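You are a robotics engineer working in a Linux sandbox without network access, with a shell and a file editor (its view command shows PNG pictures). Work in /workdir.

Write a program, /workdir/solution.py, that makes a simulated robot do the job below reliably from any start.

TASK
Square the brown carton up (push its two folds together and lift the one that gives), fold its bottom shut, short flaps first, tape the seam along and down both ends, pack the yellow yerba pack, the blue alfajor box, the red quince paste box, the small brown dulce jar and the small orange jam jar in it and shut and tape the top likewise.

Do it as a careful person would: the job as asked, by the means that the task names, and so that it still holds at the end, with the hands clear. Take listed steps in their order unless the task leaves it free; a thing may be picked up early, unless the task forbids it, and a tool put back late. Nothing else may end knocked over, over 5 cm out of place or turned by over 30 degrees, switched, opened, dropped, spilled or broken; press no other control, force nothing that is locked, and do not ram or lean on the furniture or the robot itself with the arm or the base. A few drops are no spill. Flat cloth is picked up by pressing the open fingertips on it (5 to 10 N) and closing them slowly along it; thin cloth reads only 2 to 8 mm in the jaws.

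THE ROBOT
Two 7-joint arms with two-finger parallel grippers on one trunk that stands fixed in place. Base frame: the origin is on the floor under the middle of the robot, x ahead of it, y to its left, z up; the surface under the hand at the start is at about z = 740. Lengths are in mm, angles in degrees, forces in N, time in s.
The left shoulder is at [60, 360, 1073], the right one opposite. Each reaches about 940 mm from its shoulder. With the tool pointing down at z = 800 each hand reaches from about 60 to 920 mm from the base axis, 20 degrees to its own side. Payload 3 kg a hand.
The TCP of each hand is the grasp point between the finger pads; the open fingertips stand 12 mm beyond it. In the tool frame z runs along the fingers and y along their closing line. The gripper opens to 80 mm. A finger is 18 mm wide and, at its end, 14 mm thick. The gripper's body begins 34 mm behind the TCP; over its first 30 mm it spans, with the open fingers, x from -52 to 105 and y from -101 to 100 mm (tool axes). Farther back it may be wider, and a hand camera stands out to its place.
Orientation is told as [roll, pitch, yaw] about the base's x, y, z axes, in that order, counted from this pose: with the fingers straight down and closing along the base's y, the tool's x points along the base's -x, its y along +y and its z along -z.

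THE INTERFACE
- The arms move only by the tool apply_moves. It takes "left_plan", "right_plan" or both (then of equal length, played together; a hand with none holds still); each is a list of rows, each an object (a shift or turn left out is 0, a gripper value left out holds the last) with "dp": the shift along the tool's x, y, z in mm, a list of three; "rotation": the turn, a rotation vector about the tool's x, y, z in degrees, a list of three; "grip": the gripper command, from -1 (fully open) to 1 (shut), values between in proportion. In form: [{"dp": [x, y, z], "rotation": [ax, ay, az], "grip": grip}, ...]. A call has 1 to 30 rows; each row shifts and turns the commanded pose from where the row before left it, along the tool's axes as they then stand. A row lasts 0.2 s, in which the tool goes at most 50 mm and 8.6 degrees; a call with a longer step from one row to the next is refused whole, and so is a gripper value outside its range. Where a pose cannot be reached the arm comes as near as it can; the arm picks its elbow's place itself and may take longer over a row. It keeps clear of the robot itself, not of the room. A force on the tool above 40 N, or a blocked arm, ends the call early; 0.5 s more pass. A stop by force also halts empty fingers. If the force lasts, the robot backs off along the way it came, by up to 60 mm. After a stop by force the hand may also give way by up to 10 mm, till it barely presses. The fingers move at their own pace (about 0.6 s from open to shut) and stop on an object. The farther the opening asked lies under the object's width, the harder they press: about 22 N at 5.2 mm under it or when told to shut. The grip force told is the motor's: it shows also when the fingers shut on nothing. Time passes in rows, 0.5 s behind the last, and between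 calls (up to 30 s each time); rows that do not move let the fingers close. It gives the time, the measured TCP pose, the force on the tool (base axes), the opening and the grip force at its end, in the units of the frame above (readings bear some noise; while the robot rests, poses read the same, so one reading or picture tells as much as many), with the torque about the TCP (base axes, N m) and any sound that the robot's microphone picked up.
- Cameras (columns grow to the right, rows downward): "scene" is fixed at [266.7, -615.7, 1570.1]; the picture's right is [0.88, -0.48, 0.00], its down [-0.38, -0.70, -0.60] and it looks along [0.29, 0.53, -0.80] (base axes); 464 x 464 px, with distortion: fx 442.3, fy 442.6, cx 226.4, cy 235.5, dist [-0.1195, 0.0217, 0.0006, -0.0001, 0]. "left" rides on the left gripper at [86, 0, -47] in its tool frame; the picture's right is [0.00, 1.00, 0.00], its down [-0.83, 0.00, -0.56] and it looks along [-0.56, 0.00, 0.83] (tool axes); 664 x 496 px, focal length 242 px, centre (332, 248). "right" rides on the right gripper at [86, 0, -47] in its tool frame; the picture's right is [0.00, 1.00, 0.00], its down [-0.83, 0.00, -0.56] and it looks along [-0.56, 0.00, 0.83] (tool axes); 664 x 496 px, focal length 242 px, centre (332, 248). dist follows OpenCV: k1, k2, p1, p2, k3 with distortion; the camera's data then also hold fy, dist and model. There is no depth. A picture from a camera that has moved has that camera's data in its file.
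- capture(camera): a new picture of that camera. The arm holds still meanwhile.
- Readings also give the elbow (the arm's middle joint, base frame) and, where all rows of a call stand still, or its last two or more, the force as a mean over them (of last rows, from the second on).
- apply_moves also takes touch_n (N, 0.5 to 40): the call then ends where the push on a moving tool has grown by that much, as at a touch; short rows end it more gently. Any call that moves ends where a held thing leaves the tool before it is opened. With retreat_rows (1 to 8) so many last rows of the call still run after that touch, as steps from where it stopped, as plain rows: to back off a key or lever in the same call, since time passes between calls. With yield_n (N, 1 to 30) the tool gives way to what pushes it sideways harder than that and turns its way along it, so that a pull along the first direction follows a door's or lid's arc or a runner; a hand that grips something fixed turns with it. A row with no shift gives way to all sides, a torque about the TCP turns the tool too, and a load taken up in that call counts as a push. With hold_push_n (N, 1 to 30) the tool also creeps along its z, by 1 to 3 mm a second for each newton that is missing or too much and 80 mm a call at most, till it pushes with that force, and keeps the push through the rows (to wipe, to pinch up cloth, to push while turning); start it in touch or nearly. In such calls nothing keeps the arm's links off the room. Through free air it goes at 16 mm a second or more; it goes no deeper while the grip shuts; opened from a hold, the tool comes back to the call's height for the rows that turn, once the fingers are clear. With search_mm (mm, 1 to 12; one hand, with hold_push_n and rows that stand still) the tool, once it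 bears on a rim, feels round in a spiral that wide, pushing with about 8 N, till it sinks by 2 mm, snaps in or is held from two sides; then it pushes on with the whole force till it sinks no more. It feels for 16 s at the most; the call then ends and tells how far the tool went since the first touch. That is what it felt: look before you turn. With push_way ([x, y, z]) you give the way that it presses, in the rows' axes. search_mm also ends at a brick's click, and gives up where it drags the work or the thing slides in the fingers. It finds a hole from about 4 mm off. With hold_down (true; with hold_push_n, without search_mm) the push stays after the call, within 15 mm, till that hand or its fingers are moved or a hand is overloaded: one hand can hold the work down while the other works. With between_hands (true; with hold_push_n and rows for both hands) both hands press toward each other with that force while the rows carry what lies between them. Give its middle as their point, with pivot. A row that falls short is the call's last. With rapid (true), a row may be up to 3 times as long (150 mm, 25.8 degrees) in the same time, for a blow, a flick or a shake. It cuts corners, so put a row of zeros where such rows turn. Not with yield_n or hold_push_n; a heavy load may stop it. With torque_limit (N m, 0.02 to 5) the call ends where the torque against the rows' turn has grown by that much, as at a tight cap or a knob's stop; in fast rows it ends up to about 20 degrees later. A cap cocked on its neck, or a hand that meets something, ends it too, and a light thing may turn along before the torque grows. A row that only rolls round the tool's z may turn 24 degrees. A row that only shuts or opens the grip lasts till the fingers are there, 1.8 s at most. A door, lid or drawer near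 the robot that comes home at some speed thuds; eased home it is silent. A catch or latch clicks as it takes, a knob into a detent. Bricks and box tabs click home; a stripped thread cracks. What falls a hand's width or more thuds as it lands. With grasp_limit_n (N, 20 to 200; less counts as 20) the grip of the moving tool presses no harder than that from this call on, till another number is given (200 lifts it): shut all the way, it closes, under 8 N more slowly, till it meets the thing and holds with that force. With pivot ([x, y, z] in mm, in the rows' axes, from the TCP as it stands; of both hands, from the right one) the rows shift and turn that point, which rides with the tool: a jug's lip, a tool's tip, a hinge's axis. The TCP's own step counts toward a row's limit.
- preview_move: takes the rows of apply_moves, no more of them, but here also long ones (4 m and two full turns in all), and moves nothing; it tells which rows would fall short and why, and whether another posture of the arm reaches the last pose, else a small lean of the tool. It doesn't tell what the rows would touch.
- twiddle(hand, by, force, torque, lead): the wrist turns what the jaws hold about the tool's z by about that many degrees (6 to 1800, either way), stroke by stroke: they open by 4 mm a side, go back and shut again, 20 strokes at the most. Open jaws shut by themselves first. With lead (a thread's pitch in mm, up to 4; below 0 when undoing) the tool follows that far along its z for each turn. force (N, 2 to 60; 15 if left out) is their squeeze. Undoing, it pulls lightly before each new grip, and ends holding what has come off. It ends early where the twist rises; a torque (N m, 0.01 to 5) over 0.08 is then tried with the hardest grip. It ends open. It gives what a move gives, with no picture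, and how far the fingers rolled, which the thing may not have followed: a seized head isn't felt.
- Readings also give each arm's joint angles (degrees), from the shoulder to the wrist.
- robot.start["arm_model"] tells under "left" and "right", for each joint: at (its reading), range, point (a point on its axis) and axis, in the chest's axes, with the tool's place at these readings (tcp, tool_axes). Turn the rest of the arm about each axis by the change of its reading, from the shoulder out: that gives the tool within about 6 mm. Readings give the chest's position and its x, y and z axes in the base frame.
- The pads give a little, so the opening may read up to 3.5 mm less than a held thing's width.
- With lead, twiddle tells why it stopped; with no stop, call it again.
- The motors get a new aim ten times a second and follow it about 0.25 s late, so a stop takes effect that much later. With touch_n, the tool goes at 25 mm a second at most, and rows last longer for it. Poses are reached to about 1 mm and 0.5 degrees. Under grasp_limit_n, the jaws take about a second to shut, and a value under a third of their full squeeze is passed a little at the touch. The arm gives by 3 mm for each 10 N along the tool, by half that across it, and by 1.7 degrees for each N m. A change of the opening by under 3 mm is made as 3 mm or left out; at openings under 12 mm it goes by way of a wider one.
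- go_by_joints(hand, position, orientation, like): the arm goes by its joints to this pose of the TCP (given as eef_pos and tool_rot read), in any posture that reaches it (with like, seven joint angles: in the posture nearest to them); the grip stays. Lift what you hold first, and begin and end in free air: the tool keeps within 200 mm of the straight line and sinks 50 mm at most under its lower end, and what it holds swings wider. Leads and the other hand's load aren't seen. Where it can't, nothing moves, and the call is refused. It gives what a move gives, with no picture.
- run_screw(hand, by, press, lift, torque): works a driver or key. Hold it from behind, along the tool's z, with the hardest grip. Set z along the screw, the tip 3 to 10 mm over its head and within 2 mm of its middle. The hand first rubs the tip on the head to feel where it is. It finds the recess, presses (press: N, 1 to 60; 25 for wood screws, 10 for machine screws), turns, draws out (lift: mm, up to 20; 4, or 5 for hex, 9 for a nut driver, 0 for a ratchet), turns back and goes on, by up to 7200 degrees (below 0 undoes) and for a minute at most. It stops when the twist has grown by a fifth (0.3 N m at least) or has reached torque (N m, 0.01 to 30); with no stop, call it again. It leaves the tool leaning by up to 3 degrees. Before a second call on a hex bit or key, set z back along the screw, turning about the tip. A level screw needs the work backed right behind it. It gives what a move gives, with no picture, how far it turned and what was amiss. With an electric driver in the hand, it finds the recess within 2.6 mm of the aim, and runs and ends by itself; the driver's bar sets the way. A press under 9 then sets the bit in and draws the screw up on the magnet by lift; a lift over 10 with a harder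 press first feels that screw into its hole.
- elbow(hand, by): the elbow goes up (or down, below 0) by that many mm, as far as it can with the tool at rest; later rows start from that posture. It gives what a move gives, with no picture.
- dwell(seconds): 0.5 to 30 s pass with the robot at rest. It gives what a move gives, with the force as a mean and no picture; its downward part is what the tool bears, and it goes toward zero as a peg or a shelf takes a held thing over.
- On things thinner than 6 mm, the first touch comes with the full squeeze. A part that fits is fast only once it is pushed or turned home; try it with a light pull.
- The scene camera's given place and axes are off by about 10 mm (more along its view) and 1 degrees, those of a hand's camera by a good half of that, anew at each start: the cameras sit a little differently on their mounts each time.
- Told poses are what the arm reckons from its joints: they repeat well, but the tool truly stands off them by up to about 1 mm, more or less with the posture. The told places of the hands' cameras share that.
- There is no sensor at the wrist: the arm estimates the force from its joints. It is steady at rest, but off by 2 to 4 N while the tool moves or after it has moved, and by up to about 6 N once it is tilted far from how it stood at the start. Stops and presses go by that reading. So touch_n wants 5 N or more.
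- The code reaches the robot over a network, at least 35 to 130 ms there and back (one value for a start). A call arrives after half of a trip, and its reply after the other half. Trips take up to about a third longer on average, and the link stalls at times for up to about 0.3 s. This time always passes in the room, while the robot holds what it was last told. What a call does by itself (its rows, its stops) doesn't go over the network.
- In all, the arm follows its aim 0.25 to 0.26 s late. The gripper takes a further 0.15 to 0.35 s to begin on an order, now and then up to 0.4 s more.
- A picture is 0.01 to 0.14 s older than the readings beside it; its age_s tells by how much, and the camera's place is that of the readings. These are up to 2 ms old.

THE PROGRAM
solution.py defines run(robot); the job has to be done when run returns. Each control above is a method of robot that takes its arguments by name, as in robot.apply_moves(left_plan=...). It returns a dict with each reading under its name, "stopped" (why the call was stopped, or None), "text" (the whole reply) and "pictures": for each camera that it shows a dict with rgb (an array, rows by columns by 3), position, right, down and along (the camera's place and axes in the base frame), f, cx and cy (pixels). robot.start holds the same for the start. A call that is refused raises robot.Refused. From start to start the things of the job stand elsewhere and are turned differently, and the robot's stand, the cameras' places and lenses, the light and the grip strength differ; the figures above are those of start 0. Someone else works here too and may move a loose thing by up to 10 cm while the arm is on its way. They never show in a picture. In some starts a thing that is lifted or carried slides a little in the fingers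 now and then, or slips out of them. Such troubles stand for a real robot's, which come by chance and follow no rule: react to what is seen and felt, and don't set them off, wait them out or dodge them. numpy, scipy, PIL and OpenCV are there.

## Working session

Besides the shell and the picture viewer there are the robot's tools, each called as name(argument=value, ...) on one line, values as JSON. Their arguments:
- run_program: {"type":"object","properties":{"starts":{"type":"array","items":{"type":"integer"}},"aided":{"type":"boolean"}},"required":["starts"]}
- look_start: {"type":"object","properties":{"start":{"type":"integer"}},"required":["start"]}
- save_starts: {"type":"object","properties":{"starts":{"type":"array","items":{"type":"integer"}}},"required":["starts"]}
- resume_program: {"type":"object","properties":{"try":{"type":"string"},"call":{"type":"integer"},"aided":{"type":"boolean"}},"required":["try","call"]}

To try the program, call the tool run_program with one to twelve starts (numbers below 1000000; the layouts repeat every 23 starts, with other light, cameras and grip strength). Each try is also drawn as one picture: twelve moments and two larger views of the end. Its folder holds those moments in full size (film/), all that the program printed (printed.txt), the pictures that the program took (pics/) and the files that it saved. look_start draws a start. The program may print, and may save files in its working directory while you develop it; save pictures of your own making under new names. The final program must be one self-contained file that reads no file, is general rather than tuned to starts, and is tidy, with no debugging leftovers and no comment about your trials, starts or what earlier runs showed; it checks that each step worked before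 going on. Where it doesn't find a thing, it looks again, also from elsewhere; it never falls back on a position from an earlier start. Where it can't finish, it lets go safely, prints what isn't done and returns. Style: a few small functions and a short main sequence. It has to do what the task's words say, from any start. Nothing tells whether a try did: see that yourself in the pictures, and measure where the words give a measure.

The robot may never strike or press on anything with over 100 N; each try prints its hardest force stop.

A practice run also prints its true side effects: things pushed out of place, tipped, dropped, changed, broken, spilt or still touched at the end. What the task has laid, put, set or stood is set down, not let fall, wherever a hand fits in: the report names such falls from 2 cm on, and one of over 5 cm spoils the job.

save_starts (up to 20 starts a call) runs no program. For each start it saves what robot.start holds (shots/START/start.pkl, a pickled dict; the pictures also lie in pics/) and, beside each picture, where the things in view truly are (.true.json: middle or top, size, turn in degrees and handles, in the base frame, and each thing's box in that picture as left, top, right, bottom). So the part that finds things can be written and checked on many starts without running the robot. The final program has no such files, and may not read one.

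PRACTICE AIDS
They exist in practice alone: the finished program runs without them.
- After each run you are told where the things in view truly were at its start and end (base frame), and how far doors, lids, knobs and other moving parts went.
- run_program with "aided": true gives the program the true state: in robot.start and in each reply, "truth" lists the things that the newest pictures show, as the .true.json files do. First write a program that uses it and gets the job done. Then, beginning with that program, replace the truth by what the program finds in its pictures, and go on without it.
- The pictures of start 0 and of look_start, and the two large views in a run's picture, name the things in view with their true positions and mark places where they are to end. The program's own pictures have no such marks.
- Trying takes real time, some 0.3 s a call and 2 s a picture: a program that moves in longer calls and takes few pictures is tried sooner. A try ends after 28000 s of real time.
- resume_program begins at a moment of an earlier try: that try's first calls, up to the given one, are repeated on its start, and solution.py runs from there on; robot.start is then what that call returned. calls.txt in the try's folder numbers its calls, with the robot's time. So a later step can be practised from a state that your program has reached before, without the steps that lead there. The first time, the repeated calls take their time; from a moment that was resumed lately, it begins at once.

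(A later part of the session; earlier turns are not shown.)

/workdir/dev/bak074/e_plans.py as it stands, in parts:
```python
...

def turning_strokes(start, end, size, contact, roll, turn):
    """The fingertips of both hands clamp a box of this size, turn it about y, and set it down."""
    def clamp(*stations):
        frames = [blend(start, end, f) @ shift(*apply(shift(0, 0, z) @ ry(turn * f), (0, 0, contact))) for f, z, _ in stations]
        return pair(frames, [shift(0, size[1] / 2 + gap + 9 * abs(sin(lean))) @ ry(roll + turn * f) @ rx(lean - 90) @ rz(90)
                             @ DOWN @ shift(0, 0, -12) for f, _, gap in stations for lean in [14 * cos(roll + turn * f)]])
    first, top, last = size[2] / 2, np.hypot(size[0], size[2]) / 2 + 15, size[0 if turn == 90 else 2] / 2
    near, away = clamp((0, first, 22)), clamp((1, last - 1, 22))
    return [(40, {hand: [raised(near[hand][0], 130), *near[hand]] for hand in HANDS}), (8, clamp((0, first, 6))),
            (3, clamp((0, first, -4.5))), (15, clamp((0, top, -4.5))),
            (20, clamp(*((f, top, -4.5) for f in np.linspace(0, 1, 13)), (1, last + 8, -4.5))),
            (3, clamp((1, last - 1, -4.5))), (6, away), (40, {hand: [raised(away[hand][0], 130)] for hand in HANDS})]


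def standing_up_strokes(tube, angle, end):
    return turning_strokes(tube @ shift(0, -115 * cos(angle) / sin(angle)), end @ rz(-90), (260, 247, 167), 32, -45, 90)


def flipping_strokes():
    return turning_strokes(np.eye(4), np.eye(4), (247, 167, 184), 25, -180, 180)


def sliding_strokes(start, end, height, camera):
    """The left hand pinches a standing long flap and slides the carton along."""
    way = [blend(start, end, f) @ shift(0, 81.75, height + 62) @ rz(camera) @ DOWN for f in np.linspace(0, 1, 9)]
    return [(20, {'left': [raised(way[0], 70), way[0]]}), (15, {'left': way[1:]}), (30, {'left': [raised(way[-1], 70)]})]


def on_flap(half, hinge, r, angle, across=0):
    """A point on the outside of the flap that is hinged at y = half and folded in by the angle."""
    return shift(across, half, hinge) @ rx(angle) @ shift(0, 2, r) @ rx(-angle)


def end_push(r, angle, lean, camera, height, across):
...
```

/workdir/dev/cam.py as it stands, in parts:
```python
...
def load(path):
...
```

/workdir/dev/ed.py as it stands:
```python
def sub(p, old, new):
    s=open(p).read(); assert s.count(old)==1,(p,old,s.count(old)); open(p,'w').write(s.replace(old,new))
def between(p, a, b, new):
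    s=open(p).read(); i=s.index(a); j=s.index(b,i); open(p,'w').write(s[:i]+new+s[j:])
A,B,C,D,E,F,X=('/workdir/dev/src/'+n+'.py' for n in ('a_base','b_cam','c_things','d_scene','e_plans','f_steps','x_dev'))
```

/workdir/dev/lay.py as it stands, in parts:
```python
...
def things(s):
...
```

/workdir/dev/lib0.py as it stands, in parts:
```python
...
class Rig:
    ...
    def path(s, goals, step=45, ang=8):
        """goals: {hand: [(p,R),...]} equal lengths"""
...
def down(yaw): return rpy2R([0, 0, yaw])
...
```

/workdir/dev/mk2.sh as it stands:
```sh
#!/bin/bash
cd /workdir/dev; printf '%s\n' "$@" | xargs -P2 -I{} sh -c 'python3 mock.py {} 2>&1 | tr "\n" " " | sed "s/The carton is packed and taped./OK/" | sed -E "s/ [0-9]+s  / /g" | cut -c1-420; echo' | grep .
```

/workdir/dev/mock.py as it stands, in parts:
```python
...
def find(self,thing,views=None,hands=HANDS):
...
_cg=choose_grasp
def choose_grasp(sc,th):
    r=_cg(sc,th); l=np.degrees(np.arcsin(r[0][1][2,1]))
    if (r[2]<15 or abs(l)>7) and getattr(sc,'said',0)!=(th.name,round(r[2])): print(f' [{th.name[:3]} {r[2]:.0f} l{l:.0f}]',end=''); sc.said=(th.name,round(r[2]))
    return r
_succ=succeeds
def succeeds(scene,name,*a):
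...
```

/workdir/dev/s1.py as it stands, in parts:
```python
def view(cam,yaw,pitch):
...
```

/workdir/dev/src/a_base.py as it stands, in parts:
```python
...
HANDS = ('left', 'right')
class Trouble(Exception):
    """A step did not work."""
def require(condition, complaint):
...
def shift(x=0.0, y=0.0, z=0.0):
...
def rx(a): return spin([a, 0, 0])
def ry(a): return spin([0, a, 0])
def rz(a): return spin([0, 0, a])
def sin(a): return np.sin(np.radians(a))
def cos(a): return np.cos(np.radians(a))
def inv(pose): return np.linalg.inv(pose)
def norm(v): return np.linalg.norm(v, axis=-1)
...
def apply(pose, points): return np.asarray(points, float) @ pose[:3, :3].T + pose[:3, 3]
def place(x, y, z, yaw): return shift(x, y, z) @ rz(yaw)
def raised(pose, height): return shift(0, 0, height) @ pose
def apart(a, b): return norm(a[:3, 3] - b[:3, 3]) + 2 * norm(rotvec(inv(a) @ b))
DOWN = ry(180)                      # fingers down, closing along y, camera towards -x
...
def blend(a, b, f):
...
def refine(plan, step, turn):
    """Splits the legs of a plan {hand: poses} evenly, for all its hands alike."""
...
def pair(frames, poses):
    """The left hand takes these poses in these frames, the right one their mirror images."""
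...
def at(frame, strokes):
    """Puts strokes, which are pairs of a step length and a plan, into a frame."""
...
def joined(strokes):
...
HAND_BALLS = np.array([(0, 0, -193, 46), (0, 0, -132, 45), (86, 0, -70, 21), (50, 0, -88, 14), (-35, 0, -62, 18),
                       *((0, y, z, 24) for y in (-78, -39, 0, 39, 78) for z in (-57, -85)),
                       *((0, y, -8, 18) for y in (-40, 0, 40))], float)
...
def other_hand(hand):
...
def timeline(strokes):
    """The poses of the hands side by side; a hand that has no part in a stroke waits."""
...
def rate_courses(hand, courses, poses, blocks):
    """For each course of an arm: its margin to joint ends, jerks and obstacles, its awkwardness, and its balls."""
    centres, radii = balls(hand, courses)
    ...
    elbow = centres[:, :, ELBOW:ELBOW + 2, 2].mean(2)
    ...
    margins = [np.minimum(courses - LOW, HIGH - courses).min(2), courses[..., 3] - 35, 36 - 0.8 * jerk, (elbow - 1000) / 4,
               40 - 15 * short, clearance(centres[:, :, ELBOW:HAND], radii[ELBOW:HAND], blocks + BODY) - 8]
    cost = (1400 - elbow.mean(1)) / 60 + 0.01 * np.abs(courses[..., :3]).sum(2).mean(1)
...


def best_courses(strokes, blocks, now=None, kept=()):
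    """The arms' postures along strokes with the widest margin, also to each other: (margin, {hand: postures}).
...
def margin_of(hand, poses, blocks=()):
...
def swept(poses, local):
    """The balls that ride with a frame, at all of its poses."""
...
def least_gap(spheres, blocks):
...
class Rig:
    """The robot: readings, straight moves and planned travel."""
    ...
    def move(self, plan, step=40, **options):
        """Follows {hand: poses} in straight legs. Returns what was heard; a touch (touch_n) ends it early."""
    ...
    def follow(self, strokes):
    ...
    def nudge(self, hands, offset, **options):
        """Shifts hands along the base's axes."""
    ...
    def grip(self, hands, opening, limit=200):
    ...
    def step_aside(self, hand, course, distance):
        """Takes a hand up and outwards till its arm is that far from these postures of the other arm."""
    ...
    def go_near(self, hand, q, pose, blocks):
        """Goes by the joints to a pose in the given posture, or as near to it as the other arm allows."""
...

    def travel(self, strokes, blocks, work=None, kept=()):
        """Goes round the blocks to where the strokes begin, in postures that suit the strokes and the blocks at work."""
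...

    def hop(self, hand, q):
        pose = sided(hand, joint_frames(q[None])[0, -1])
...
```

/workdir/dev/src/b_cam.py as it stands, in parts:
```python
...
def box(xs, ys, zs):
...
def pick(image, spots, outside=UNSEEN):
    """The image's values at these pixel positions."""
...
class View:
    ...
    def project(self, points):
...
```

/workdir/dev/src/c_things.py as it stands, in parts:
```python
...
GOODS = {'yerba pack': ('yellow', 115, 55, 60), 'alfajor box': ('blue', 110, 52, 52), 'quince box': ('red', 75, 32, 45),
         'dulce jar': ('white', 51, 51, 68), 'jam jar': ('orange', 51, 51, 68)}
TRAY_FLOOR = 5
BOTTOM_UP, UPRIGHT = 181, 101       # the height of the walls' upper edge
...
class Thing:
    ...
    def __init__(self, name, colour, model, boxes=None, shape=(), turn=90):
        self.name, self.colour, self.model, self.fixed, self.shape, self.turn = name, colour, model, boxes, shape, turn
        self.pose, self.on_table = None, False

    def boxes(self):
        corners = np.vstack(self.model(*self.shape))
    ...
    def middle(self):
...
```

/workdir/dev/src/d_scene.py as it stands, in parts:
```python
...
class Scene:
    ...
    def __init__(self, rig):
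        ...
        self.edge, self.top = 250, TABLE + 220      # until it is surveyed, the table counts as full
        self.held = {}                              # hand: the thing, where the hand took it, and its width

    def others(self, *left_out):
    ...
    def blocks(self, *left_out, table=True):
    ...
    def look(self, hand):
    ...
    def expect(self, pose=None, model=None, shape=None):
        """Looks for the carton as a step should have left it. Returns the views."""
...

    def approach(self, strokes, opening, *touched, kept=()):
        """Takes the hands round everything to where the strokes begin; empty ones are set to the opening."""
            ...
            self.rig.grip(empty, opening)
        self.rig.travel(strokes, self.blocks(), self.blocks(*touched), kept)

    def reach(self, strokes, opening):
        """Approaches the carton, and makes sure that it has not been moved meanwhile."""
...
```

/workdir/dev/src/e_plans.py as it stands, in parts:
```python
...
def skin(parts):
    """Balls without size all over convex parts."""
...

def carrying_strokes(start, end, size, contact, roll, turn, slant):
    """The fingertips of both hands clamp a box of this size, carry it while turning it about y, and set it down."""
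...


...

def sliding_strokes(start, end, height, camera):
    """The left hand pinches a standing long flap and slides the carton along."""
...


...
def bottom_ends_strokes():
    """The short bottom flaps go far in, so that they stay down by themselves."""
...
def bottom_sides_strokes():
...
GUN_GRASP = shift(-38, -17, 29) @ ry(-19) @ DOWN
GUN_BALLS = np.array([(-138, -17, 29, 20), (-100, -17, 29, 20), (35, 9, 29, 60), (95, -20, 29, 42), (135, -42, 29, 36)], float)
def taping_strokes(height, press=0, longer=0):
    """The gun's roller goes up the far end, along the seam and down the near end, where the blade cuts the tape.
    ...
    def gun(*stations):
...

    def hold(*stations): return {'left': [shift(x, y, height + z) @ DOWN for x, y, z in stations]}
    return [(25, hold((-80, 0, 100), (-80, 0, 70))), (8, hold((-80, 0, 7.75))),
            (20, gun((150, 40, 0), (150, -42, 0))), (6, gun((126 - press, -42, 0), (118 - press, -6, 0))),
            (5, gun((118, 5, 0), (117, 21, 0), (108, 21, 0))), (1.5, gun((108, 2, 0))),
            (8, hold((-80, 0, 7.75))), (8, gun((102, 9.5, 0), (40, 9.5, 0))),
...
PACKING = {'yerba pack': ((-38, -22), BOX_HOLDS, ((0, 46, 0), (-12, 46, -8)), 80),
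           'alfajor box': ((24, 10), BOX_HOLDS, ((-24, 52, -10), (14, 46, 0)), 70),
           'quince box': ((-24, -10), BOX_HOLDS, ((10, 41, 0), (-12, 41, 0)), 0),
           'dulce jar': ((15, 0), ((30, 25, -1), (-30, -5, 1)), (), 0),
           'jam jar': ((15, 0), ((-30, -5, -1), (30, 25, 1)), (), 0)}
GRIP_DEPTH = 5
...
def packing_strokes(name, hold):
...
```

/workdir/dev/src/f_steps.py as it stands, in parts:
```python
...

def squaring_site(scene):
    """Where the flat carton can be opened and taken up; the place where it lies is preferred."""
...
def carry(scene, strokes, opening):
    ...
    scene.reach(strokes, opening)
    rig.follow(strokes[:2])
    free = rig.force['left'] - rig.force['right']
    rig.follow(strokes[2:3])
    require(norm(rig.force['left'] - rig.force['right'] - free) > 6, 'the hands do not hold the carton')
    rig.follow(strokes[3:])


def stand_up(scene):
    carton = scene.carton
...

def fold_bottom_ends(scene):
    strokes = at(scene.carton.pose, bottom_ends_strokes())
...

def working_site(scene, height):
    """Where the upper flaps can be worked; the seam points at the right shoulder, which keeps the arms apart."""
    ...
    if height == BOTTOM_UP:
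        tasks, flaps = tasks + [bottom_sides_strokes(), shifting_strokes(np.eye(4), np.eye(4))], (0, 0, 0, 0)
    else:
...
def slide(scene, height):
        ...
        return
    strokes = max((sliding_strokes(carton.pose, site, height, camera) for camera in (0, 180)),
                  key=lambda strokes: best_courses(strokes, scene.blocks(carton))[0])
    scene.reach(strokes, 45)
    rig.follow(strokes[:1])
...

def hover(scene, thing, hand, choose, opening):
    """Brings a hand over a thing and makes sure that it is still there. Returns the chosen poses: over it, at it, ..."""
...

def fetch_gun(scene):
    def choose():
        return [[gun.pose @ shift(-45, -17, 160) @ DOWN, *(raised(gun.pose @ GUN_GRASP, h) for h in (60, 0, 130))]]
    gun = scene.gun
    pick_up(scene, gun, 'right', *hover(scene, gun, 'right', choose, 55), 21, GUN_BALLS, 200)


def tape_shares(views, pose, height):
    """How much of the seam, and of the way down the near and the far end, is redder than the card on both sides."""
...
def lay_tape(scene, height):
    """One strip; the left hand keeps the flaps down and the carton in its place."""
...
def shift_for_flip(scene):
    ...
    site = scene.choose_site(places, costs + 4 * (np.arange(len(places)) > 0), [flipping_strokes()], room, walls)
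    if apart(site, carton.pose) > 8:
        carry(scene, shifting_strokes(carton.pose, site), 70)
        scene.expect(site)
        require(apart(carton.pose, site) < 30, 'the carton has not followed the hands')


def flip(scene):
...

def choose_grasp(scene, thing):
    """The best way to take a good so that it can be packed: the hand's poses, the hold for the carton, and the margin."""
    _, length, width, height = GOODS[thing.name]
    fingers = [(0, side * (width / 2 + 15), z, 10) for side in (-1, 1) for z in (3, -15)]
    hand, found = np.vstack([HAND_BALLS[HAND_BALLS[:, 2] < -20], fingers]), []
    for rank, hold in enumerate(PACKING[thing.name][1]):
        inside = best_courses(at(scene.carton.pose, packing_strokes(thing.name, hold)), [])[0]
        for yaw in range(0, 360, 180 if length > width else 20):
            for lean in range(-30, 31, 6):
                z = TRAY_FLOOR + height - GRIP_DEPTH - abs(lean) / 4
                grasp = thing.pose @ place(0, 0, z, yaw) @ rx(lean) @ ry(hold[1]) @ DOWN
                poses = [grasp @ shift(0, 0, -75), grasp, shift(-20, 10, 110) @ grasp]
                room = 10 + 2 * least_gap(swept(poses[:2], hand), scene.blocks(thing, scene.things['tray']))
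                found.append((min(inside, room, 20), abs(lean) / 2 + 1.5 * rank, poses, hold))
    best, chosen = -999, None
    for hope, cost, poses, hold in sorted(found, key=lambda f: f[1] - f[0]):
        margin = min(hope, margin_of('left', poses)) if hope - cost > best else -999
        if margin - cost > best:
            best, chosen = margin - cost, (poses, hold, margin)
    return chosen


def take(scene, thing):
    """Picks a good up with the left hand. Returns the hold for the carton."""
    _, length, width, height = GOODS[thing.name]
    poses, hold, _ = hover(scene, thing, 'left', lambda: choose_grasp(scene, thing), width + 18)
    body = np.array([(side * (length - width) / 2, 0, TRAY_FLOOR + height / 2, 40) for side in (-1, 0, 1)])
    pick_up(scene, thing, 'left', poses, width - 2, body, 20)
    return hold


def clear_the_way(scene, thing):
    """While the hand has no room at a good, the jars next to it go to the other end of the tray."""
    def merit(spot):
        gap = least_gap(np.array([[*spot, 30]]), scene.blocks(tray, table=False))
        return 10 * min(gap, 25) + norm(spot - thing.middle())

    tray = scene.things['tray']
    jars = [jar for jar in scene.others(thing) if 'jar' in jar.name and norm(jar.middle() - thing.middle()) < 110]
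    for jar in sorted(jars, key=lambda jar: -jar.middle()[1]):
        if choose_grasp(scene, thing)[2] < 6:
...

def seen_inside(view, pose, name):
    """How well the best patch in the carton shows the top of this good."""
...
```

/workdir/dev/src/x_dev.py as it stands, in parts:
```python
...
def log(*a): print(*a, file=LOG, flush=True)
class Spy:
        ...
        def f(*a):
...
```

```bash
cd /workdir/dev; cat g7.py; cat g6.py; ls /workdir/runs | tail -20; python3 -c "
import json
L=json.load(open('layouts.json'))
for k,v in L.items(): print(k,v['edge'],{n[:4]:[round(x) for x in p[:3]] for n,p in v.items() if n!='edge' and n in('carton','tape gun','leaflet','tray')})"
```

```text
from g3 import *
import sys
via=eval(sys.argv[1])
for l in (0,1,2,4,5,7,8,9,13,16,17,18,21):
  row=[]
  for h in (BOTTOM_UP,UPRIGHT):
    sc=staged(l,h); gun=sc.gun; T=at(sc.carton.pose,taping_strokes(h)); Bk=sc.blocks(sc.carton,gun); g=gun.pose@GUN_GRASP
    R=joined(T)['right']; up=raised(g,130); C=sc.carton.pose
    v=C@shift(*via)@inv(C)@R[0]
    a=[raised(g,60),g,up,v]; b=[R[-1],raised(g,R[-1][2,3]-g[2,3]),g]
    full=[(40,{'right':a})]+T
    m0=best_courses(T,Bk)[0]; w=why(full,Bk); m2=best_courses(full+[(40,{'right':b})],Bk)[0]
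    def gap(a):
        path=refine({'right':a},30,6)['right']; return least_gap(np.vstack([swept([p@inv(GUN_GRASP) for p in path],GUN_BALLS),swept(path,HAND_BALLS)]),sc.blocks(gun))
    row.append(f"{m0:.0f}>{w.split(' l ')[0]}>{m2:.0f} r{w.split(' r ')[1][:19]} g{gap(a[2:]):.0f},{gap(b[:2]):.0f}".ljust(42))
  print(f'{l:2}',*row)
from g3 import *
for l in map(int,LAY):
    sc=world(l); sc.carton.pose=place(560,-190,TABLE,28); sc.carton.model=standing(UPRIGHT); sc.carton.shape=(0,0,0,0); out=[]
    for n in GOODS:
        th=sc.things[n]; poses,hold,m=choose_grasp(sc,th); g=poses[1]; lean=np.degrees(np.arcsin(g[2,1])/np.cos(0))
        out.append(f'{m:.0f}/l{lean:.0f}/p{hold[1]}')
        if m<6 and 'quince' in n:
            for j in ('jam jar','dulce jar'):
                sc.things[j].on_table=False; poses,hold,m=choose_grasp(sc,th); out.append(f'[{j[:3]} {m:.0f}/l{np.degrees(np.arcsin(poses[1][2,1])):.0f}/p{hold[1]}]')
            for j in ('jam jar','dulce jar'): sc.things[j].on_table=True
        th.on_table=False
    print(l,*out)
074_start9
075_start1
075_start16
075_start18
075_start19
075_start20
075_start4
076_start10
076_start14
076_start15
076_start16
076_start17
076_start18
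076_start19
076_start20
076_start21
076_start22
076_start3
076_start9
077_start21
0 298 {'leaf': [717, -251, -3], 'cart': [521, -183, -34], 'tape': [507, -537, -13], 'tray': [640, 170, 76]}
1 496 {'leaf': [981, -260, -6], 'cart': [747, -172, -22], 'tape': [686, -588, 11], 'tray': [749, 187, 65]}
2 348 {'leaf': [805, -305, 0], 'cart': [560, -235, 0], 'tape': [579, -635, 0], 'tray': [709, 69, -112]}
3 400 {'leaf': [857, -309, 0], 'cart': [610, -235, 0], 'tape': [630, -635, 0], 'tray': [572, 92, 158]}
4 496 {'leaf': [958, -334, -4], 'cart': [619, -287, 24], 'tape': [732, -639, 23], 'tray': [821, 115, 155]}
5 448 {'leaf': [884, -287, 6], 'cart': [598, -124, 12], 'tape': [667, -528, -2], 'tray': [664, 219, -106]}
6 398 {'leaf': [870, -47, 4], 'cart': [606, -113, -13], 'tape': [591, -530, 14], 'tray': [667, 175, 95]}
7 446 {'leaf': [931, -233, -7], 'cart': [621, -280, 4], 'tape': [670, -659, 22], 'tray': [656, 90, -128]}
8 348 {'leaf': [791, -272, 2], 'cart': [495, -171, 1], 'tape': [578, -529, 7], 'tray': [627, 184, 124]}
9 202 {'leaf': [628, -243, 6], 'cart': [413, -165, 11], 'tape': [423, -575, 16], 'tray': [571, 172, 101]}
10 346 {'leaf': [823, -330, -10], 'cart': [499, -237, 27], 'tape': [574, -655, 9], 'tray': [657, 93, 169]}
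11 448 {'leaf': [937, -287, 10], 'cart': [736, -260, -1], 'tape': [652, -667, -9], 'tray': [753, 93, -8]}
16 448 {'cart': [662, -276, 26], 'leaf': [880, -309, 15], 'tape': [674, -648, 8], 'tray': [663, 55, 0]}
15 348 {'cart': [576, -165, -1], 'leaf': [772, -336, -11], 'tape': [537, -605, -17], 'tray': [564, 123, -97]}
14 350 {'cart': [586, -199, -6], 'leaf': [780, -202, 0], 'tape': [550, -625, 20], 'tray': [540, 84, -77]}
13 446 {'cart': [644, -177, 11], 'leaf': [910, -275, -9], 'tape': [637, -629, -1], 'tray': [742, 165, -120]}
17 200 {'cart': [473, -175, -4], 'leaf': [628, -241, 1], 'tape': [399, -552, -16], 'tray': [498, 152, -71]}
12 348 {'cart': [560, -135, 0], 'leaf': [806, -207, 0], 'tape': [580, -534, 0], 'tray': [738, 187, -10]}
20 398 {'cart': [615, -159, 3], 'leaf': [820, -256, 6], 'tape': [604, -538, 13], 'tray': [679, 164, -124]}
19 400 {'cart': [651, -201, 1], 'leaf': [858, -258, 0], 'tape': [630, -584, 0], 'tray': [674, 157, 13]}
18 396 {'cart': [562, -244, 9], 'leaf': [835, -344, -18], 'tape': [573, -717, 0], 'tray': [746, 25, 90]}
21 498 {'cart': [668, -40, -5], 'leaf': [963, -198, -10], 'tape': [713, -453, -21], 'tray': [829, 281, 8]}
22 398 {'cart': [580, -251, 6], 'leaf': [828, -339, 9], 'tape': [632, -665, 16], 'tray': [760, 77, -100]}
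```

```bash
cd /workdir/dev; export OMP_NUM_THREADS=1; cat > /tmp/e1.py <<'EOF'
import sys; sys.path.insert(0,'/workdir/dev')
from ed import *
sub(A,"40 - 15 * short","40 - 4 * short")
EOF
python3 /tmp/e1.py; timeout 560 python3 g6.py; python3 - <<'EOF'
import json,numpy as np
L=json.load(open('/workdir/dev/layouts.json'))
for l in ('22','18','1','4','21','12'):
    v=L[l]; t=v['tray']; a=np.radians(t[2]); R=np.array([[np.cos(a),np.sin(a)],[-np.sin(a),np.cos(a)]])
    print(l,[round(x) for x in t[:3]],{n[:4]:([round(x) for x in v[n][:3]],(R@(np.array(v[n][:2])-t[:2])).round().astype(int).tolist(),round((v[n][2]-t[2]+90)%180-90)) for n in v if 'box' in n or 'jar' in n or 'pack' in n})
EOF
```

```text
0 20/l0/p12 20/l0/p12 20/l0/p12 20/l0/p25 20/l0/p-5
 [qui 5 l12] [qui 20 l-24]1 20/l0/p12 20/l0/p12 5/l12/p12 [jam 20/l-24/p12] [dul 20/l18/p12] 20/l0/p25 20/l0/p-5
 [alf 20 l-12]2 20/l0/p12 20/l-12/p12 20/l0/p12 20/l0/p25 20/l0/p-5
3 20/l0/p12 20/l0/p12 20/l0/p12 20/l0/p25 20/l0/p-5
4 20/l0/p12 20/l0/p12 17/l0/p12 17/l0/p25 20/l0/p-5
5 20/l0/p12 20/l0/p12 20/l0/p12 20/l0/p25 20/l0/p-5
6 20/l0/p12 20/l0/p12 20/l0/p12 20/l0/p25 20/l0/p-5
7 20/l0/p12 20/l0/p12 20/l0/p12 20/l0/p25 20/l0/p-5
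8 20/l0/p12 20/l0/p12 20/l0/p12 20/l0/p25 20/l0/p-5
9 20/l0/p12 20/l0/p12 20/l0/p12 20/l0/p25 20/l0/p-5
 [alf 6 l30]10 20/l0/p12 6/l30/p25 20/l0/p12 20/l0/p25 20/l0/p-5
11 20/l0/p12 20/l0/p12 20/l0/p12 20/l0/p25 20/l-6/p-5
 [alf 16 l-24]16 20/l0/p12 16/l-24/p25 20/l0/p12 20/l0/p25 20/l0/p-5
15 20/l0/p12 20/l0/p12 20/l0/p12 20/l0/p25 20/l0/p-5
14 20/l0/p12 20/l0/p12 20/l0/p12 20/l0/p25 20/l0/p-5
13 20/l0/p12 18/l6/p12 20/l0/p12 20/l0/p25 20/l0/p-5
17 20/l0/p12 20/l0/p12 20/l0/p12 20/l0/p25 20/l0/p-5
12 20/l0/p12 20/l0/p12 20/l0/p12 20/l0/p25 20/l0/p-5
20 20/l0/p12 20/l0/p12 20/l0/p12 20/l0/p25 20/l0/p-5
19 20/l0/p12 20/l0/p12 20/l0/p12 20/l0/p25 20/l0/p-5
 [qui -15 l-24] [qui 12 l-30]18 20/l0/p12 18/l0/p12 -15/l-24/p12 [jam 12/l-30/p12] [dul 12/l-30/p12] 20/l0/p25 20/l0/p-5
 [jam 20 l-18]21 20/l0/p12 20/l0/p12 20/l0/p12 20/l0/p25 20/l-18/p-5
 [alf 17 l-24]22 20/l0/p12 17/l-24/p12 20/l0/p12 20/l0/p25 20/l0/p-5
22 [760, 77, -100] {'yerb': ([773, 74, -100], [1, 13], 0), 'alfa': ([862, 59, -99], [0, 103], 1), 'quin': ([640, 96, -100], [1, -122], 0), 'dulc': ([707, 138, 83], [-51, -63], 3), 'jam ': ([690, 36, -49], [52, -62], 50)}
18 [746, 25, 90] {'yerb': ([732, 24, -90], [-1, 13], 0), 'alfa': ([640, 24, -90], [-1, 105], 0), 'quin': ([866, 24, -91], [-1, -121], -1), 'dulc': ([807, -29, -104], [-53, -62], -14), 'jam ': ([806, 76, -69], [51, -60], 21)}
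1 [749, 187, 65] {'yerb': ([738, 192, 65], [0, 12], 0), 'alfa': ([654, 231, 65], [0, 105], 0), 'quin': ([860, 136, 65], [1, -122], 0), 'dulc': ([784, 114, 65], [-51, -63], 0), 'jam ': ([828, 208, 65], [52, -63], 0)}
4 [821, 115, 155] {'yerb': ([812, 95, 155], [0, 22], 0), 'alfa': ([773, 12, 155], [0, 114], 0), 'quin': ([869, 218, 155], [0, -114], 0), 'dulc': ([891, 141, 155], [-52, -53], 0), 'jam ': ([796, 185, 155], [52, -53], 0)}
21 [829, 281, 8] {'yerb': ([825, 293, 8], [-2, 12], 0), 'alfa': ([812, 383, 8], [-2, 104], 0), 'quin': ([845, 159, 8], [-1, -123], 0), 'dulc': ([786, 210, 52], [-53, -64], 44), 'jam ': ([888, 226, -70], [51, -63], -78)}
12 [738, 187, -10] {'yerb': ([734, 173, -10], [-1, -14], 0), 'alfa': ([718, 82, -10], [-1, -107], 0), 'quin': ([758, 305, -10], [-1, 119], 0), 'dulc': ([799, 238, 83], [52, 61], -86), 'jam ': ([696, 255, -88], [-53, 59], -78)}
```

```bash
cd /workdir/dev; cp -r src /tmp/src_076; cat > /tmp/e2.py <<'EOF'
import sys; sys.path.insert(0,'/workdir/dev')
from ed import *
# --- travel
between(A,"    def travel(self","    def hop(",'''    def go_straight(self, hand, strokes, blocks, work):
        """Goes to where the strokes begin without a change of posture, if that suits them and the way is free."""
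        ends = self.aim[hand], joined(strokes)[hand][0]
        for top in (0, *(max(end[2, 3] for end in ends) + extra for extra in (0, 70))):
            stops = [raised(end, max(top - end[2, 3], 0)) for end in ends] + [ends[1]]
            way = refine({hand: [ends[0], *stops]}, 30, 8)
            margin, courses = best_courses([(40, way)], blocks, self.q, [hand])
            course, gaps = courses[hand], self.gaps(hand, courses[hand], blocks)[0]
            margin = min(margin, best_courses(strokes, work, {**self.q, hand: course[-1]}, [hand])[0])
            if margin > 2 and gaps.min() > min(gaps[0], gaps[-1], 25) - 5:
                self.step_aside(other_hand(hand), course, 45)
                if self.gaps(hand, course)[1].min() > 25:
                    self.move({hand: stops}, 30)
                    return True
        return False

    def travel(self, strokes, blocks, work=None, kept=(), then=()):
        """Goes round the blocks to where the strokes begin.

        The postures suit the strokes, the blocks at work and, if they can, the strokes that are to follow then.
        """
        work, plan = blocks if work is None else work, joined(strokes)
        kept = [hand for hand in plan if hand in kept or self.load[hand] and self.go_straight(hand, strokes, blocks, work)]
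        margin, courses = best_courses([*strokes, *then], work, self.q, kept)
        if then and margin < 3:
            margin, courses = best_courses(strokes, work, self.q, kept)
        require(margin > -8, 'a place is out of reach')
        for hand, poses in timeline(strokes).items():
            if other_hand(hand) not in plan:
                self.step_aside(other_hand(hand), courses[hand][:len(poses)], 45)
        first = {hand: poses[:1] for hand, poses in plan.items() if hand not in kept}
        for hand, (pose,) in first.items():
            self.go_near(hand, courses[hand][0], pose, blocks)
        self.move(first)

''')
sub(D,"def approach(self, strokes, opening, *touched, kept=()):","def approach(self, strokes, opening, *touched, kept=(), then=()):")
sub(D,"self.blocks(*touched), kept)","self.blocks(*touched), kept, then)")
sub(D,"# hand: the thing, where the hand took it, and its width","# hand: the thing, the hand's pose on it, and its width")
sub(C,"        self.pose, self.on_table = None, False\n","        self.pose, self.on_table = None, False\n        self.home = None                            # from where it was taken, until it is put back\n")
# --- plans
between(E,"def carrying_strokes","def sliding_strokes",'''def turning_strokes(start, end, size, contact, roll, turn):
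    """The fingertips of both hands clamp a box of this size, carry it while turning it about y, and set it down."""
    def clamp(*stations):
        frames = [blend(start, end, f) @ shift(*apply(shift(0, 0, z) @ ry(turn * f), (0, 0, contact))) for f, z, _ in stations]
        return pair(frames, [shift(0, size[1] / 2 + gap + 9 * abs(sin(lean))) @ ry(roll + turn * f) @ rx(lean - 90) @ rz(90)
                             @ DOWN @ shift(0, 0, -12) for f, _, gap in stations for lean in [14 * cos(roll + turn * f)]])
    first, top, last = size[2] / 2, np.hypot(size[0], size[2]) / 2 + 15, size[0 if turn == 90 else 2] / 2
    near, away, press = clamp((0, first, 22)), clamp((1, last - 1, 22)), -4.5
    return [(40, {hand: [raised(near[hand][0], 130), *near[hand]] for hand in HANDS}), (8, clamp((0, first, 6))),
            (3, clamp((0, first, press))), (15, clamp((0, top, press))),
            (20, clamp(*((f, top, press) for f in np.linspace(0, 1, 13)), (1, last + 8, press))),
            (3, clamp((1, last - 1, press))), (6, away), (40, {hand: [raised(away[hand][0], 130)] for hand in HANDS})]


def standing_up_strokes(tube, angle, end):
    start = tube @ shift(0, -115 * cos(angle) / sin(angle))
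    return turning_strokes(start, end @ rz(-90), (260, 247, 167), 32, -45, 90)


def flipping_strokes():
    return turning_strokes(np.eye(4), np.eye(4), (247, 167, 184), 25, -180, 180)


def shifting_strokes(start, end, diagonal=1, camera=0):
    """The open fingers of both hands close in on two opposite corners, and slide the shut carton along."""
    def cage(*stations):
        return {hand: [blend(start, end, f) @ rz(yaw) @ place(123.5 * diagonal, 83.5, BOTTOM_UP - 10 + up, 90 - 45 * diagonal)
                       @ place(gap - 31, 0, 0, camera + yaw) @ DOWN for f, gap, up in stations] for hand, yaw in zip(HANDS, (0, 180))}
    return [(25, cage((0, 25, 100), (0, 25, 0))), (6, cage((0, 1.5, 0))),
            (12, cage(*((f, 1.5, 0) for f in np.linspace(0, 1, 9)))), (20, cage((1, 25, 0), (1, 25, 100)))]


''')
sub(E,"    return [(25, hold((-80, 0, 100), (-80, 0, 70))), (8, hold((-80, 0, 7.75))),\n            (20, gun((150, 40, 0), (150, -42, 0))),",
      "    return [(25, hold((-80, 0, 100), (-80, 0, 70))), (8, hold((-80, 0, 7.75))),\n            (20, {'right': [shift(-90, -150, 30) @ over, over, *gun((150, -42, 0))['right']]}),")
sub(E,"    def hold(*stations): return {'left': [shift(x, y, height + z) @ DOWN for x, y, z in stations]}\n","    def hold(*stations): return {'left': [shift(x, y, height + z) @ DOWN for x, y, z in stations]}\n    over, = gun((150, 40, 0))['right']\n")
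EOF
python3 /tmp/e2.py; grep -n "over" src/e_plans.py | tail -4
```

```text
96:    """The outer finger of the open hand on a short top flap, the other one reaching over the middle."""
140:    """The right long flap takes the short ones over from the left hand, which then folds the other long flap.
169:    over, = gun((150, 40, 0))['right']
171:            (20, {'right': [shift(-90, -150, 30) @ over, over, *gun((150, -42, 0))['right']]}), (6, gun((126 - press, -42, 0), (118 - press, -6, 0))),
```

```bash
cd /workdir/dev; cat > /tmp/e3.py <<'EOF'
import sys; sys.path.insert(0,'/workdir/dev')
from ed import *
between(E,"    over, = gun(","            (5, gun((118, 5, 0)",'''    return [*at(shift(-90, -150, 30), [(25, gun((150, 40, 0)))]), (25, hold((-80, 0, 100), (-80, 0, 70))), (8, hold((-80, 0, 7.75))),
            (20, gun((150, 40, 0), (150, -42, 0))), (6, gun((126 - press, -42, 0), (118 - press, -6, 0))),
''')
sub(F,'''    rig.follow(strokes[:2])
    require(any('rip' in rig.follow(at(carton.pose, taping_strokes(height, press)[2:4])) for press in (0, 5, 10)),
            'the tape does not stick')
    rig.follow(strokes[4:5])
    rig.move(strokes[5][1], strokes[5][0], touch_n=7)
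    longer = rig.pose['right'][2, 3] - strokes[5][1]['right'][0][2, 3] - 9.5     # the touch tells how the gun is held
    rig.follow(at(carton.pose, taping_strokes(height, longer=longer))[6:])
''','''    rig.follow(strokes[1:3])
    require(any('rip' in rig.follow(at(carton.pose, taping_strokes(height, press)[3:5])) for press in (0, 5, 10)),
            'the tape does not stick')
    rig.follow(strokes[5:6])
    rig.move(strokes[6][1], strokes[6][0], touch_n=7)
    longer = rig.pose['right'][2, 3] - strokes[6][1]['right'][0][2, 3] - 9.5     # the touch tells how the gun is held
    rig.follow(at(carton.pose, taping_strokes(height, longer=longer))[7:])
    carton.shape = 90, 90, 90, 90
''')
between(F,"def hover(","def tape_shares",'''def hover(scene, thing, hand, choose, opening, then=()):
    """Brings a hand over a thing and makes sure that it is still there. Returns the chosen poses: over it, at it, ..."""
    thing.on_table = True
    for _ in range(5):
        (poses, *details), seen = choose(), thing.pose
        scene.approach([(40, {hand: poses})], opening, *scene.others(scene.things['leaflet']), then=then)
        scene.find(thing, [scene.look(hand)], [hand])
        if norm(thing.pose[:3, 3] - seen[:3, 3]) < 12 and apart(scene.rig.pose[hand], poses[0]) < 10:
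            return [thing.pose @ inv(seen) @ pose for pose in poses], *details
    raise Trouble(f'the {thing.name} is not where it was seen')


def pick_up(scene, thing, hand, poses, width, body, limit):
    """Follows the poses, and shuts the fingers on the thing at the last but one."""
    rig, grasp = scene.rig, inv(thing.pose) @ poses[-2]
    rig.move({hand: poses[:-1]}, 18)
    rig.grip([hand], 0, limit)
    require(abs(rig.opening[hand] - width) < 6, f'the fingers have missed the {thing.name}')
    scene.held[hand], rig.load[hand] = (thing, grasp, rig.opening[hand]), [swept([inv(grasp)], body)]
    thing.home, thing.on_table = thing.pose if thing.home is None else thing.home, False
    rig.move({hand: poses[-1:]}, 20)


def release(scene, hand):
    rig = scene.rig
    rig.grip([hand], rig.opening[hand] + (10 if hand == 'left' else 35))
    scene.held.pop(hand)
    rig.load[hand] = ()


def put_back(scene, hand):
    """Sets the held thing down at its home."""
    rig, (thing, grasp, _) = scene.rig, scene.held[hand]
    pose = thing.home @ grasp
    rig.travel([(20, {hand: [raised(pose, 120), pose]})], scene.blocks())
    rig.move({hand: [raised(pose, 15)]}, 20)
    rig.move({hand: [raised(pose, -8)]}, 4, touch_n=6)
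    rig.grip([hand], rig.opening[hand] + 10)
    rig.grip([hand], 0, 20)                     # straightens what has twisted in the fingers
    release(scene, hand)
    thing.pose, thing.home, thing.on_table = thing.home, None, True
    rig.nudge([hand], (0, 0, 110))


def fetch_gun(scene, height):
    def choose():
        return [[gun.pose @ shift(-45, -17, 160) @ DOWN, *(raised(gun.pose @ GUN_GRASP, h) for h in (60, 0, 130))]]
    gun, then = scene.gun, at(scene.carton.pose, taping_strokes(height))
    pick_up(scene, gun, 'right', *hover(scene, gun, 'right', choose, 55, then), 21, GUN_BALLS, 200)


''')
sub(F,'''    fetch_gun(scene)
    lay_tape(scene, height)
    put_back(scene, 'right')
    views = scene.expect(shape=(90, 90, 90, 90))
''','''    if 'right' not in scene.held:
        fetch_gun(scene, height)
    lay_tape(scene, height)
    put_back(scene, 'right')
    views = scene.expect()
''')
sub(F,'''    if apart(site, carton.pose) > 8:
        carry(scene, shifting_strokes(carton.pose, site), 70)
        scene.expect(site)
''','''    if apart(site, carton.pose) > 8:
        strokes = easiest(scene, [shifting_strokes(carton.pose, site, diagonal, camera) for diagonal in (1, -1) for camera in (0, 180)])
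        scene.reach(strokes, 80)
        scene.rig.follow(strokes)
        scene.expect(site)
''')
sub(F,'''    strokes = max((sliding_strokes(carton.pose, site, height, camera) for camera in (0, 180)),
                  key=lambda strokes: best_courses(strokes, scene.blocks(carton))[0])
''','''    strokes = easiest(scene, [sliding_strokes(carton.pose, site, height, camera) for camera in (0, 180)])
''')
sub(F,"def squaring_site(scene):",'''def easiest(scene, choices):
    """Of several ways to work on the carton, the strokes that leave the arms and the hands most room."""
    def room(strokes):
        hands = np.vstack([swept(poses, HAND_BALLS) for poses in joined(strokes).values()])
        return min(best_courses(strokes, blocks)[0], least_gap(hands, blocks))
    blocks = scene.blocks(scene.carton)
    return max(choices, key=room)


def squaring_site(scene):''')
sub(F,"tasks + [bottom_sides_strokes(), shifting_strokes(np.eye(4), np.eye(4))], (0, 0, 0, 0)","tasks + [bottom_sides_strokes()], (0, 0, 0, 0)")
# --- short flaps
between(F,"def fold_bottom_ends","def working_site",'''def edge_contrast(views, pose, yaw):
    """The step in brightness where the free edge of a short bottom flap lies once it is folded in."""
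    flaps = [pose @ rz(yaw) @ shift(0, 122, BOTTOM_UP - 3) @ rx(angle) for angle in range(70, 111, 2)]
    points = np.array([apply(flap, box(range(-40, 41, 10), [0], (75, 87))) for flap in flaps])
    light = np.log([pick(view.smooth, view.project(points)).sum(-1) + 0.03 for view in views])
    return np.median(light[..., ::2] - light[..., 1::2], -1).min(0).max()


def fold_bottom_ends(scene):
    carton = scene.carton
    strokes = at(carton.pose, bottom_ends_strokes())
    scene.reach(strokes, 80)
    scene.rig.follow(strokes)
    views = scene.expect(shape=(0, 0, 86, 86))
    require(all(edge_contrast(views, carton.pose, yaw) > 0.25 for yaw in (-90, 90)), 'a short bottom flap has not stayed down')
    carton.shape = *carton.shape[:2], 86, 86


''')
# --- awkward goods
between(F,"def choose_grasp","def seen_inside",'''def choose_grasp(scene, thing):
    """The best way to take a good so that it can be packed: the hand's poses, the hold for the carton, and if it is easy."""
    _, length, width, height = GOODS[thing.name]
    fingers = [(0, side * (width / 2 + 15), z, 10) for side in (-1, 1) for z in (3, -15)]
    hand, found = np.vstack([HAND_BALLS[HAND_BALLS[:, 2] < -20], fingers]), []
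    for rank, hold in enumerate(PACKING[thing.name][1]):
        inside = best_courses(at(scene.carton.pose, packing_strokes(thing.name, hold)), [])[0]
        for yaw in range(0, 360, 180 if length > width else 20):
            for lean in range(-30, 31, 6):
                z = TRAY_FLOOR + height - GRIP_DEPTH - abs(lean) / 4
                grasp = thing.pose @ place(0, 0, z, yaw) @ rx(lean) @ ry(hold[1]) @ DOWN
                poses = [grasp @ shift(0, 0, -75), grasp, shift(-20, 10, 110) @ grasp]
                room = 10 + 2 * least_gap(swept(poses[:2], hand), scene.blocks(thing, scene.things['tray']))
                found.append((min(inside, room, 20), abs(lean) / 2 + 1.5 * rank, poses, hold, room > 6 and abs(lean) <= 12))
    best, chosen = -999, None
    for hope, cost, poses, hold, easy in sorted(found, key=lambda f: f[1] - f[0]):
        margin = margin_of('left', poses) if hope - cost > best else -999
        if min(hope, margin) - cost > best:
            best, chosen = min(hope, margin) - cost, (poses, hold, easy and margin > 6)
    return chosen


def take(scene, thing):
    """Picks a good up with the left hand. Returns the hold for the carton."""
    _, length, width, height = GOODS[thing.name]
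    poses, hold, _ = hover(scene, thing, 'left', lambda: choose_grasp(scene, thing), width + 18)
    body = np.array([(side * (length - width) / 2, 0, TRAY_FLOOR + height / 2, 40) for side in (-1, 0, 1)])
    pick_up(scene, thing, 'left', poses, width - 2, body, 20)
    return hold


def move_aside(scene, jar, thing):
    """Sets a jar on the free spot of the tray that is farthest from the thing."""
    def merit(spot):
        gap = least_gap(np.array([[*spot, 30]]), scene.blocks(tray, table=False))
        return 10 * min(gap, 25) + norm(spot - thing.middle())

    tray = scene.things['tray']
    take(scene, jar)
    spot = max(apply(tray.pose, box(range(-50, 51, 10), range(-100, 101, 10), [40])), key=merit)
    jar.home = shift(*(spot - jar.middle())[:2]) @ jar.pose
    put_back(scene, 'left')


def draw_in(scene, thing):
    """Draws a good towards the middle of the tray, as far as the way is free."""
    rig, tray, (_, length, width, _) = scene.rig, scene.things['tray'], GOODS[thing.name]
    poses, *_ = hover(scene, thing, 'left', lambda: choose_grasp(scene, thing), width + 26)
    body, way = skin([box((-length / 2, length / 2), (-width / 2 - 15, width / 2 + 15), [30])]), np.eye(4)
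    for share in np.linspace(0.1, 1, 10):
        farther = shift(*share * (tray.middle() - thing.middle())[:2])
        if least_gap(swept([farther @ thing.pose], body), scene.blocks(thing, tray, table=False)) < 3:
            break
        way = farther
    rig.move({'left': poses[:2]}, 18)
    rig.grip(['left'], 0, 20)
    rig.move({'left': [raised(poses[1], 5), raised(way @ poses[1], 5), way @ poses[1]]}, 10)
    rig.grip(['left'], width + 26)
    rig.move({'left': [way @ poses[0]]}, 18)
    thing.pose = way @ thing.pose


def clear_the_way(scene, thing):
    """While a good is hard to take, the jars next to it are moved aside, and then it is drawn in."""
    jars = [jar for jar in scene.others(thing) if 'jar' in jar.name and norm(jar.middle() - thing.middle()) < 110]
    for jar in sorted(jars, key=lambda jar: -jar.middle()[1]):
        if not choose_grasp(scene, thing)[2]:
            move_aside(scene, jar, thing)
    if not choose_grasp(scene, thing)[2] and 40 < norm((thing.middle() - scene.things['tray'].middle())[:2]) < 160:
        draw_in(scene, thing)


''')
sub('/workdir/dev/mock.py',"""    if (r[2]<15 or abs(l)>7) and getattr(sc,'said',0)!=(th.name,round(r[2])): print(f' [{th.name[:3]} {r[2]:.0f} l{l:.0f}]',end=''); sc.said=(th.name,round(r[2]))""",
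"""    if (not r[2] or abs(l)>7) and getattr(sc,'said',0)!=(th.name,r[2],round(l)): print(f' [{th.name[:3]} {int(r[2])} l{l:.0f}]',end=''); sc.said=(th.name,r[2],round(l))""")
sub('/workdir/dev/mock.py',"_succ=succeeds","""edge_contrast=lambda *a:1
_gs=Rig.go_straight
def gs(s,hand,*a):
    r=_gs(s,hand,*a)
    if not r: print(f' J{s.robot.step}',end='')
    return r
Rig.go_straight=gs
_ea=easiest
def easiest(sc,ch):
    r=_ea(sc,ch)
    if len(ch)==4: B=sc.blocks(sc.carton); print(f' cage{[c is r for c in ch].index(True)}:{best_courses(r,B)[0]:.0f}/{least_gap(np.vstack([swept(p,HAND_BALLS) for p in joined(r).values()]),B):.0f}',end='')
    return r
_succ=succeeds""")
EOF
python3 /tmp/e3.py; export OMP_NUM_THREADS=1; timeout 570 ./mk2.sh 0 1 3 10 17 18 21 22
```

```text
(no output)
```

```bash
cd /workdir/dev; pkill -f mock.py; export OMP_NUM_THREADS=1; sed -i 's/| grep \.$/| grep --line-buffered ./' mk2.sh; (timeout 400 python3 mock.py 10 > /tmp/m10.txt 2>&1 &) ; timeout 400 python3 -m cProfile -s cumtime mock.py 22 2>&1 | head -40 | cut -c1-200; cat /tmp/m10.txt
```

```text
22 398  (570 -216 5) g30 m[26,29] 5s  (570 -216 5) g30 m[26,29] 5s  (538 -235 99) g34 m[28,23] 5s  (551 -165 30) g35 m[16,26] 23s  (548 -167 13) g34 m[29] 8s cage3:20/157  (567 -178 29) g46 m[17,30,19
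{} 85s
         32072595 function calls (32038526 primitive calls) in 85.624 seconds

   Ordered by: cumulative time

   ncalls  tottime  percall  cumtime  percall filename:lineno(function)
    515/1    0.005    0.000   85.625   85.625 {built-in method builtins.exec}
        1    0.001    0.001   85.625   85.625 mock.py:1(<module>)
        1    0.000    0.000   85.037   85.037 f_steps:433(run)
       18    0.000    0.000   85.036    4.724 mock.py:69(succeeds)
       18    0.000    0.000   85.036    4.724 f_steps:416(succeeds)
        6    0.015    0.003   68.456   11.409 mock.py:44(cs)
        6    0.039    0.006   66.229   11.038 d_scene:125(choose_site)
        2    0.000    0.000   46.806   23.403 f_steps:119(slide)
        2    0.004    0.002   46.307   23.153 f_steps:95(working_site)
    14634    7.039    0.000   43.819    0.003 a_base:198(clearance)
      531    0.183    0.000   41.782    0.079 a_base:232(best_courses)
      527    0.143    0.000   35.728    0.068 d_scene:127(margins)
    12593    0.021    0.000   31.983    0.003 a_base:267(least_gap)
   994654   30.267    0.000   30.267    0.000 {method 'reduce' of 'numpy.ufunc' objects}
   224658    0.147    0.000   19.867    0.000 {method 'max' of 'numpy.ndarray' objects}
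   224658    0.076    0.000   19.720    0.000 _methods.py:41(_amax)
     2783    2.639    0.001   18.738    0.007 a_base:158(joint_courses)
      653    0.086    0.000   12.368    0.019 a_base:220(rate_courses)
        1    0.000    0.000   10.852   10.852 f_steps:40(square)
   250352    0.297    0.000   10.632    0.000 a_base:40(norm)
   250352    1.972    0.000   10.296    0.000 _linalg.py:2623(norm)
        1    0.000    0.000   10.177   10.177 f_steps:29(make_room)
        2    0.001    0.001   10.007    5.004 f_steps:18(squaring_site)
    50489    2.875    0.000    8.801    0.000 a_base:120(joint_frames)
        1    0.000    0.000    8.764    8.764 f_steps:233(shift_for_flip)
       42    0.002    0.000    7.838    0.187 d_scene:105(approach)
       44    0.010    0.000    7.830    0.178 a_base:396(travel)
     3691    6.679    0.002    7.201    0.002 a_base:186(ball_gaps)
        5    0.001    0.000    7.147    1.429 f_steps:352(pack)
    99811    2.423    0.000    6.212    0.000 numeric.py:1556(cross)
        1    0.000    0.000    6.003    6.003 f_steps:67(stand_up)
   267439    5.747    0.000    5.816    0.000 a_base:46(apply)
       16    0.003    0.000    4.776    0.299 mock.py:52(choose_grasp)
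10 346  (464 -219 -0) g33 m[20,31] 4s  (464 -219 -0) g33 m[20,31] 4s  (607 -247 80) g35 m[18,28] 4s  (567 -216 25) g35 m[16,30] 7s  (492 -222 12) g30 m[23] 9s cage2:19/157  (541 -235 34) g53 m[15,29,15,32,26] 15s J12The carton is packed and taped.
{} 54s
```

```bash
cd /workdir/dev; cat > /tmp/e4.py <<'EOF'
import sys; sys.path.insert(0,'/workdir/dev')
from ed import *
between(A,"    gap = np.full(points.shape[:-2], 1e3)","BODY = ",'''    columns = points.reshape(-1, 3).T.copy()
    gap = np.full(columns.shape[1], 1e3)
    for to_local, half, pad in blocks:
        d = np.abs(to_local[:3, :3] @ columns + to_local[:3, 3:]) - half[:, None]
        gap = np.minimum(gap, np.sqrt((np.maximum(d, 0) ** 2).sum(0)) + np.minimum(d.max(0), 0) - pad)
    return (gap.reshape(points.shape[:-1]) - radii).min(-1)


''')
EOF
python3 /tmp/e4.py; export OMP_NUM_THREADS=1; sed -i 's/cut -c1-420/sed -E "s,\\([0-9]+ -[0-9]+ -?[0-9]+\\) g[0-9]+ m\\[[12][0-9]\\,[123][0-9]\\],,g" | cut -c1-420/' mk2.sh; cat mk2.sh; (./mk2.sh $(seq 0 22) > /tmp/mk.txt 2>&1 &); sleep 560; cat /tmp/mk.txt
```

```text
#!/bin/bash
cd /workdir/dev; printf '%s\n' "$@" | xargs -P2 -I{} sh -c 'python3 mock.py {} 2>&1 | tr "\n" " " | sed "s/The carton is packed and taped./OK/" | sed -E "s/ [0-9]+s  / /g" | sed -E "s,\([0-9]+ -[0-9]+ -?[0-9]+\) g[0-9]+ m\[[12][0-9]\,[123][0-9]\],,g" | cut -c1-420; echo' | grep --line-buffered .
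0 298      (523 -136 16) g32 m[20] 1s cage2:20/87  (545 -122 36) g35 m[18,29,19,32,26] 3s J11 J12 J13 J14 J15OK {'6:lim': 7, '17:lim': 4} 22s 
2 348      (541 -175 19) g30 m[22] 1s cage2:19/141  (574 -213 26) g65 m[18,29,19,32,22] 6s [alf 1 l-12] J12OK {} 24s 
3 400      (595 -255 -8) g8 m[4] 1s cage3:19/140  (559 -229 27) g27 m[18,29,16,32,22] 6sOK {} 24s 
4 496     (598 -166 21) g57 m[8,30] 53s J6  (642 -195 17) g33 m[25] 1s cage2:19/161  (601 -176 21) g59 m[12,30,15,32,19] 45sOK {} 112s 
1 496     (598 -166 21) g142 m[8,30] (641 -166 11) g33 m[20] 1s cage2:20/161  (601 -176 21) g110 m[12,30,15,32,19] 93s J11 J12 [qui 0 l12] [qui 0 l-24] [qui 0 l18] J13 J14 J15OK {} 190s 
6 398      (500 -177 1) g28 m[29] 2s cage3:20/161  (541 -133 36) g65 m[18,29,19,32,26] 25s J11 J12 J13 J14 J15OK {} 71s 
7 446      (582 -211 20) g34 m[20] 2s cage0:24/122  (570 -218 27) g51 m[18,29,19,32,22] 10sOK {} 43s 
5 448      (596 -124 19) g31 m[20] 1s cage0:26/161  (589 -185 25) g75 m[16,29,20,32,22] 48sOK {} 136s 
9 202      (463 -173 16) g34 m[18] 3s cage2:16/84  (457 -127 49) g15 m[20,26,9,32,26] 3s J11 J12 J13 J14 J15OK {} 22s 
8 348      (477 -210 2) g30 m[26] 2s cage2:19/134  (546 -146 34) g48 m[18,30,19,32,27] 12s J13 J14OK {} 45s 
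10 346      (492 -222 12) g30 m[23] 3s cage2:19/157  (541 -235 34) g53 m[15,29,15,32,26] 7s J12OK {} 27s 
11 448      (593 -199 17) g37 m[29] 2s cage0:20/120  (568 -204 28) g34 m[19,29,18,32,28] 17s J14 J15OK {} 49s 
12 348      (532 -167 -7) g35 m[28] 2s cage2:19/148  (546 -146 34) g71 m[18,30,19,32,27] 11s J11 J12 J13 J14OK {} 50s 
14 350      (599 -237 -8) g13 m[20] 2s cage2:19/119  (574 -213 26) g54 m[18,29,19,32,22] 13s J14 J15OK {} 48s 
15 348      (586 -259 19) g25 m[18] 2s cage3:19/122  (546 -146 34) g31 m[18,30,19,32,27] 10s J12 J14OK {} 39s 
16 448      19s J6  (551 -254 19) g19 m[15] 2s cage0:19/108  (556 -240 26) g20 m[14,29,16,32,18] 10s J11 J12 J13 J14OK {} 46s 
13 446     (591 -196 16) g49 m[25] 2s cage0:21/161  (589 -185 25) g121 m[16,29,20,32,22] 47s J11 J13 J14 J15OK {} 154s 
```

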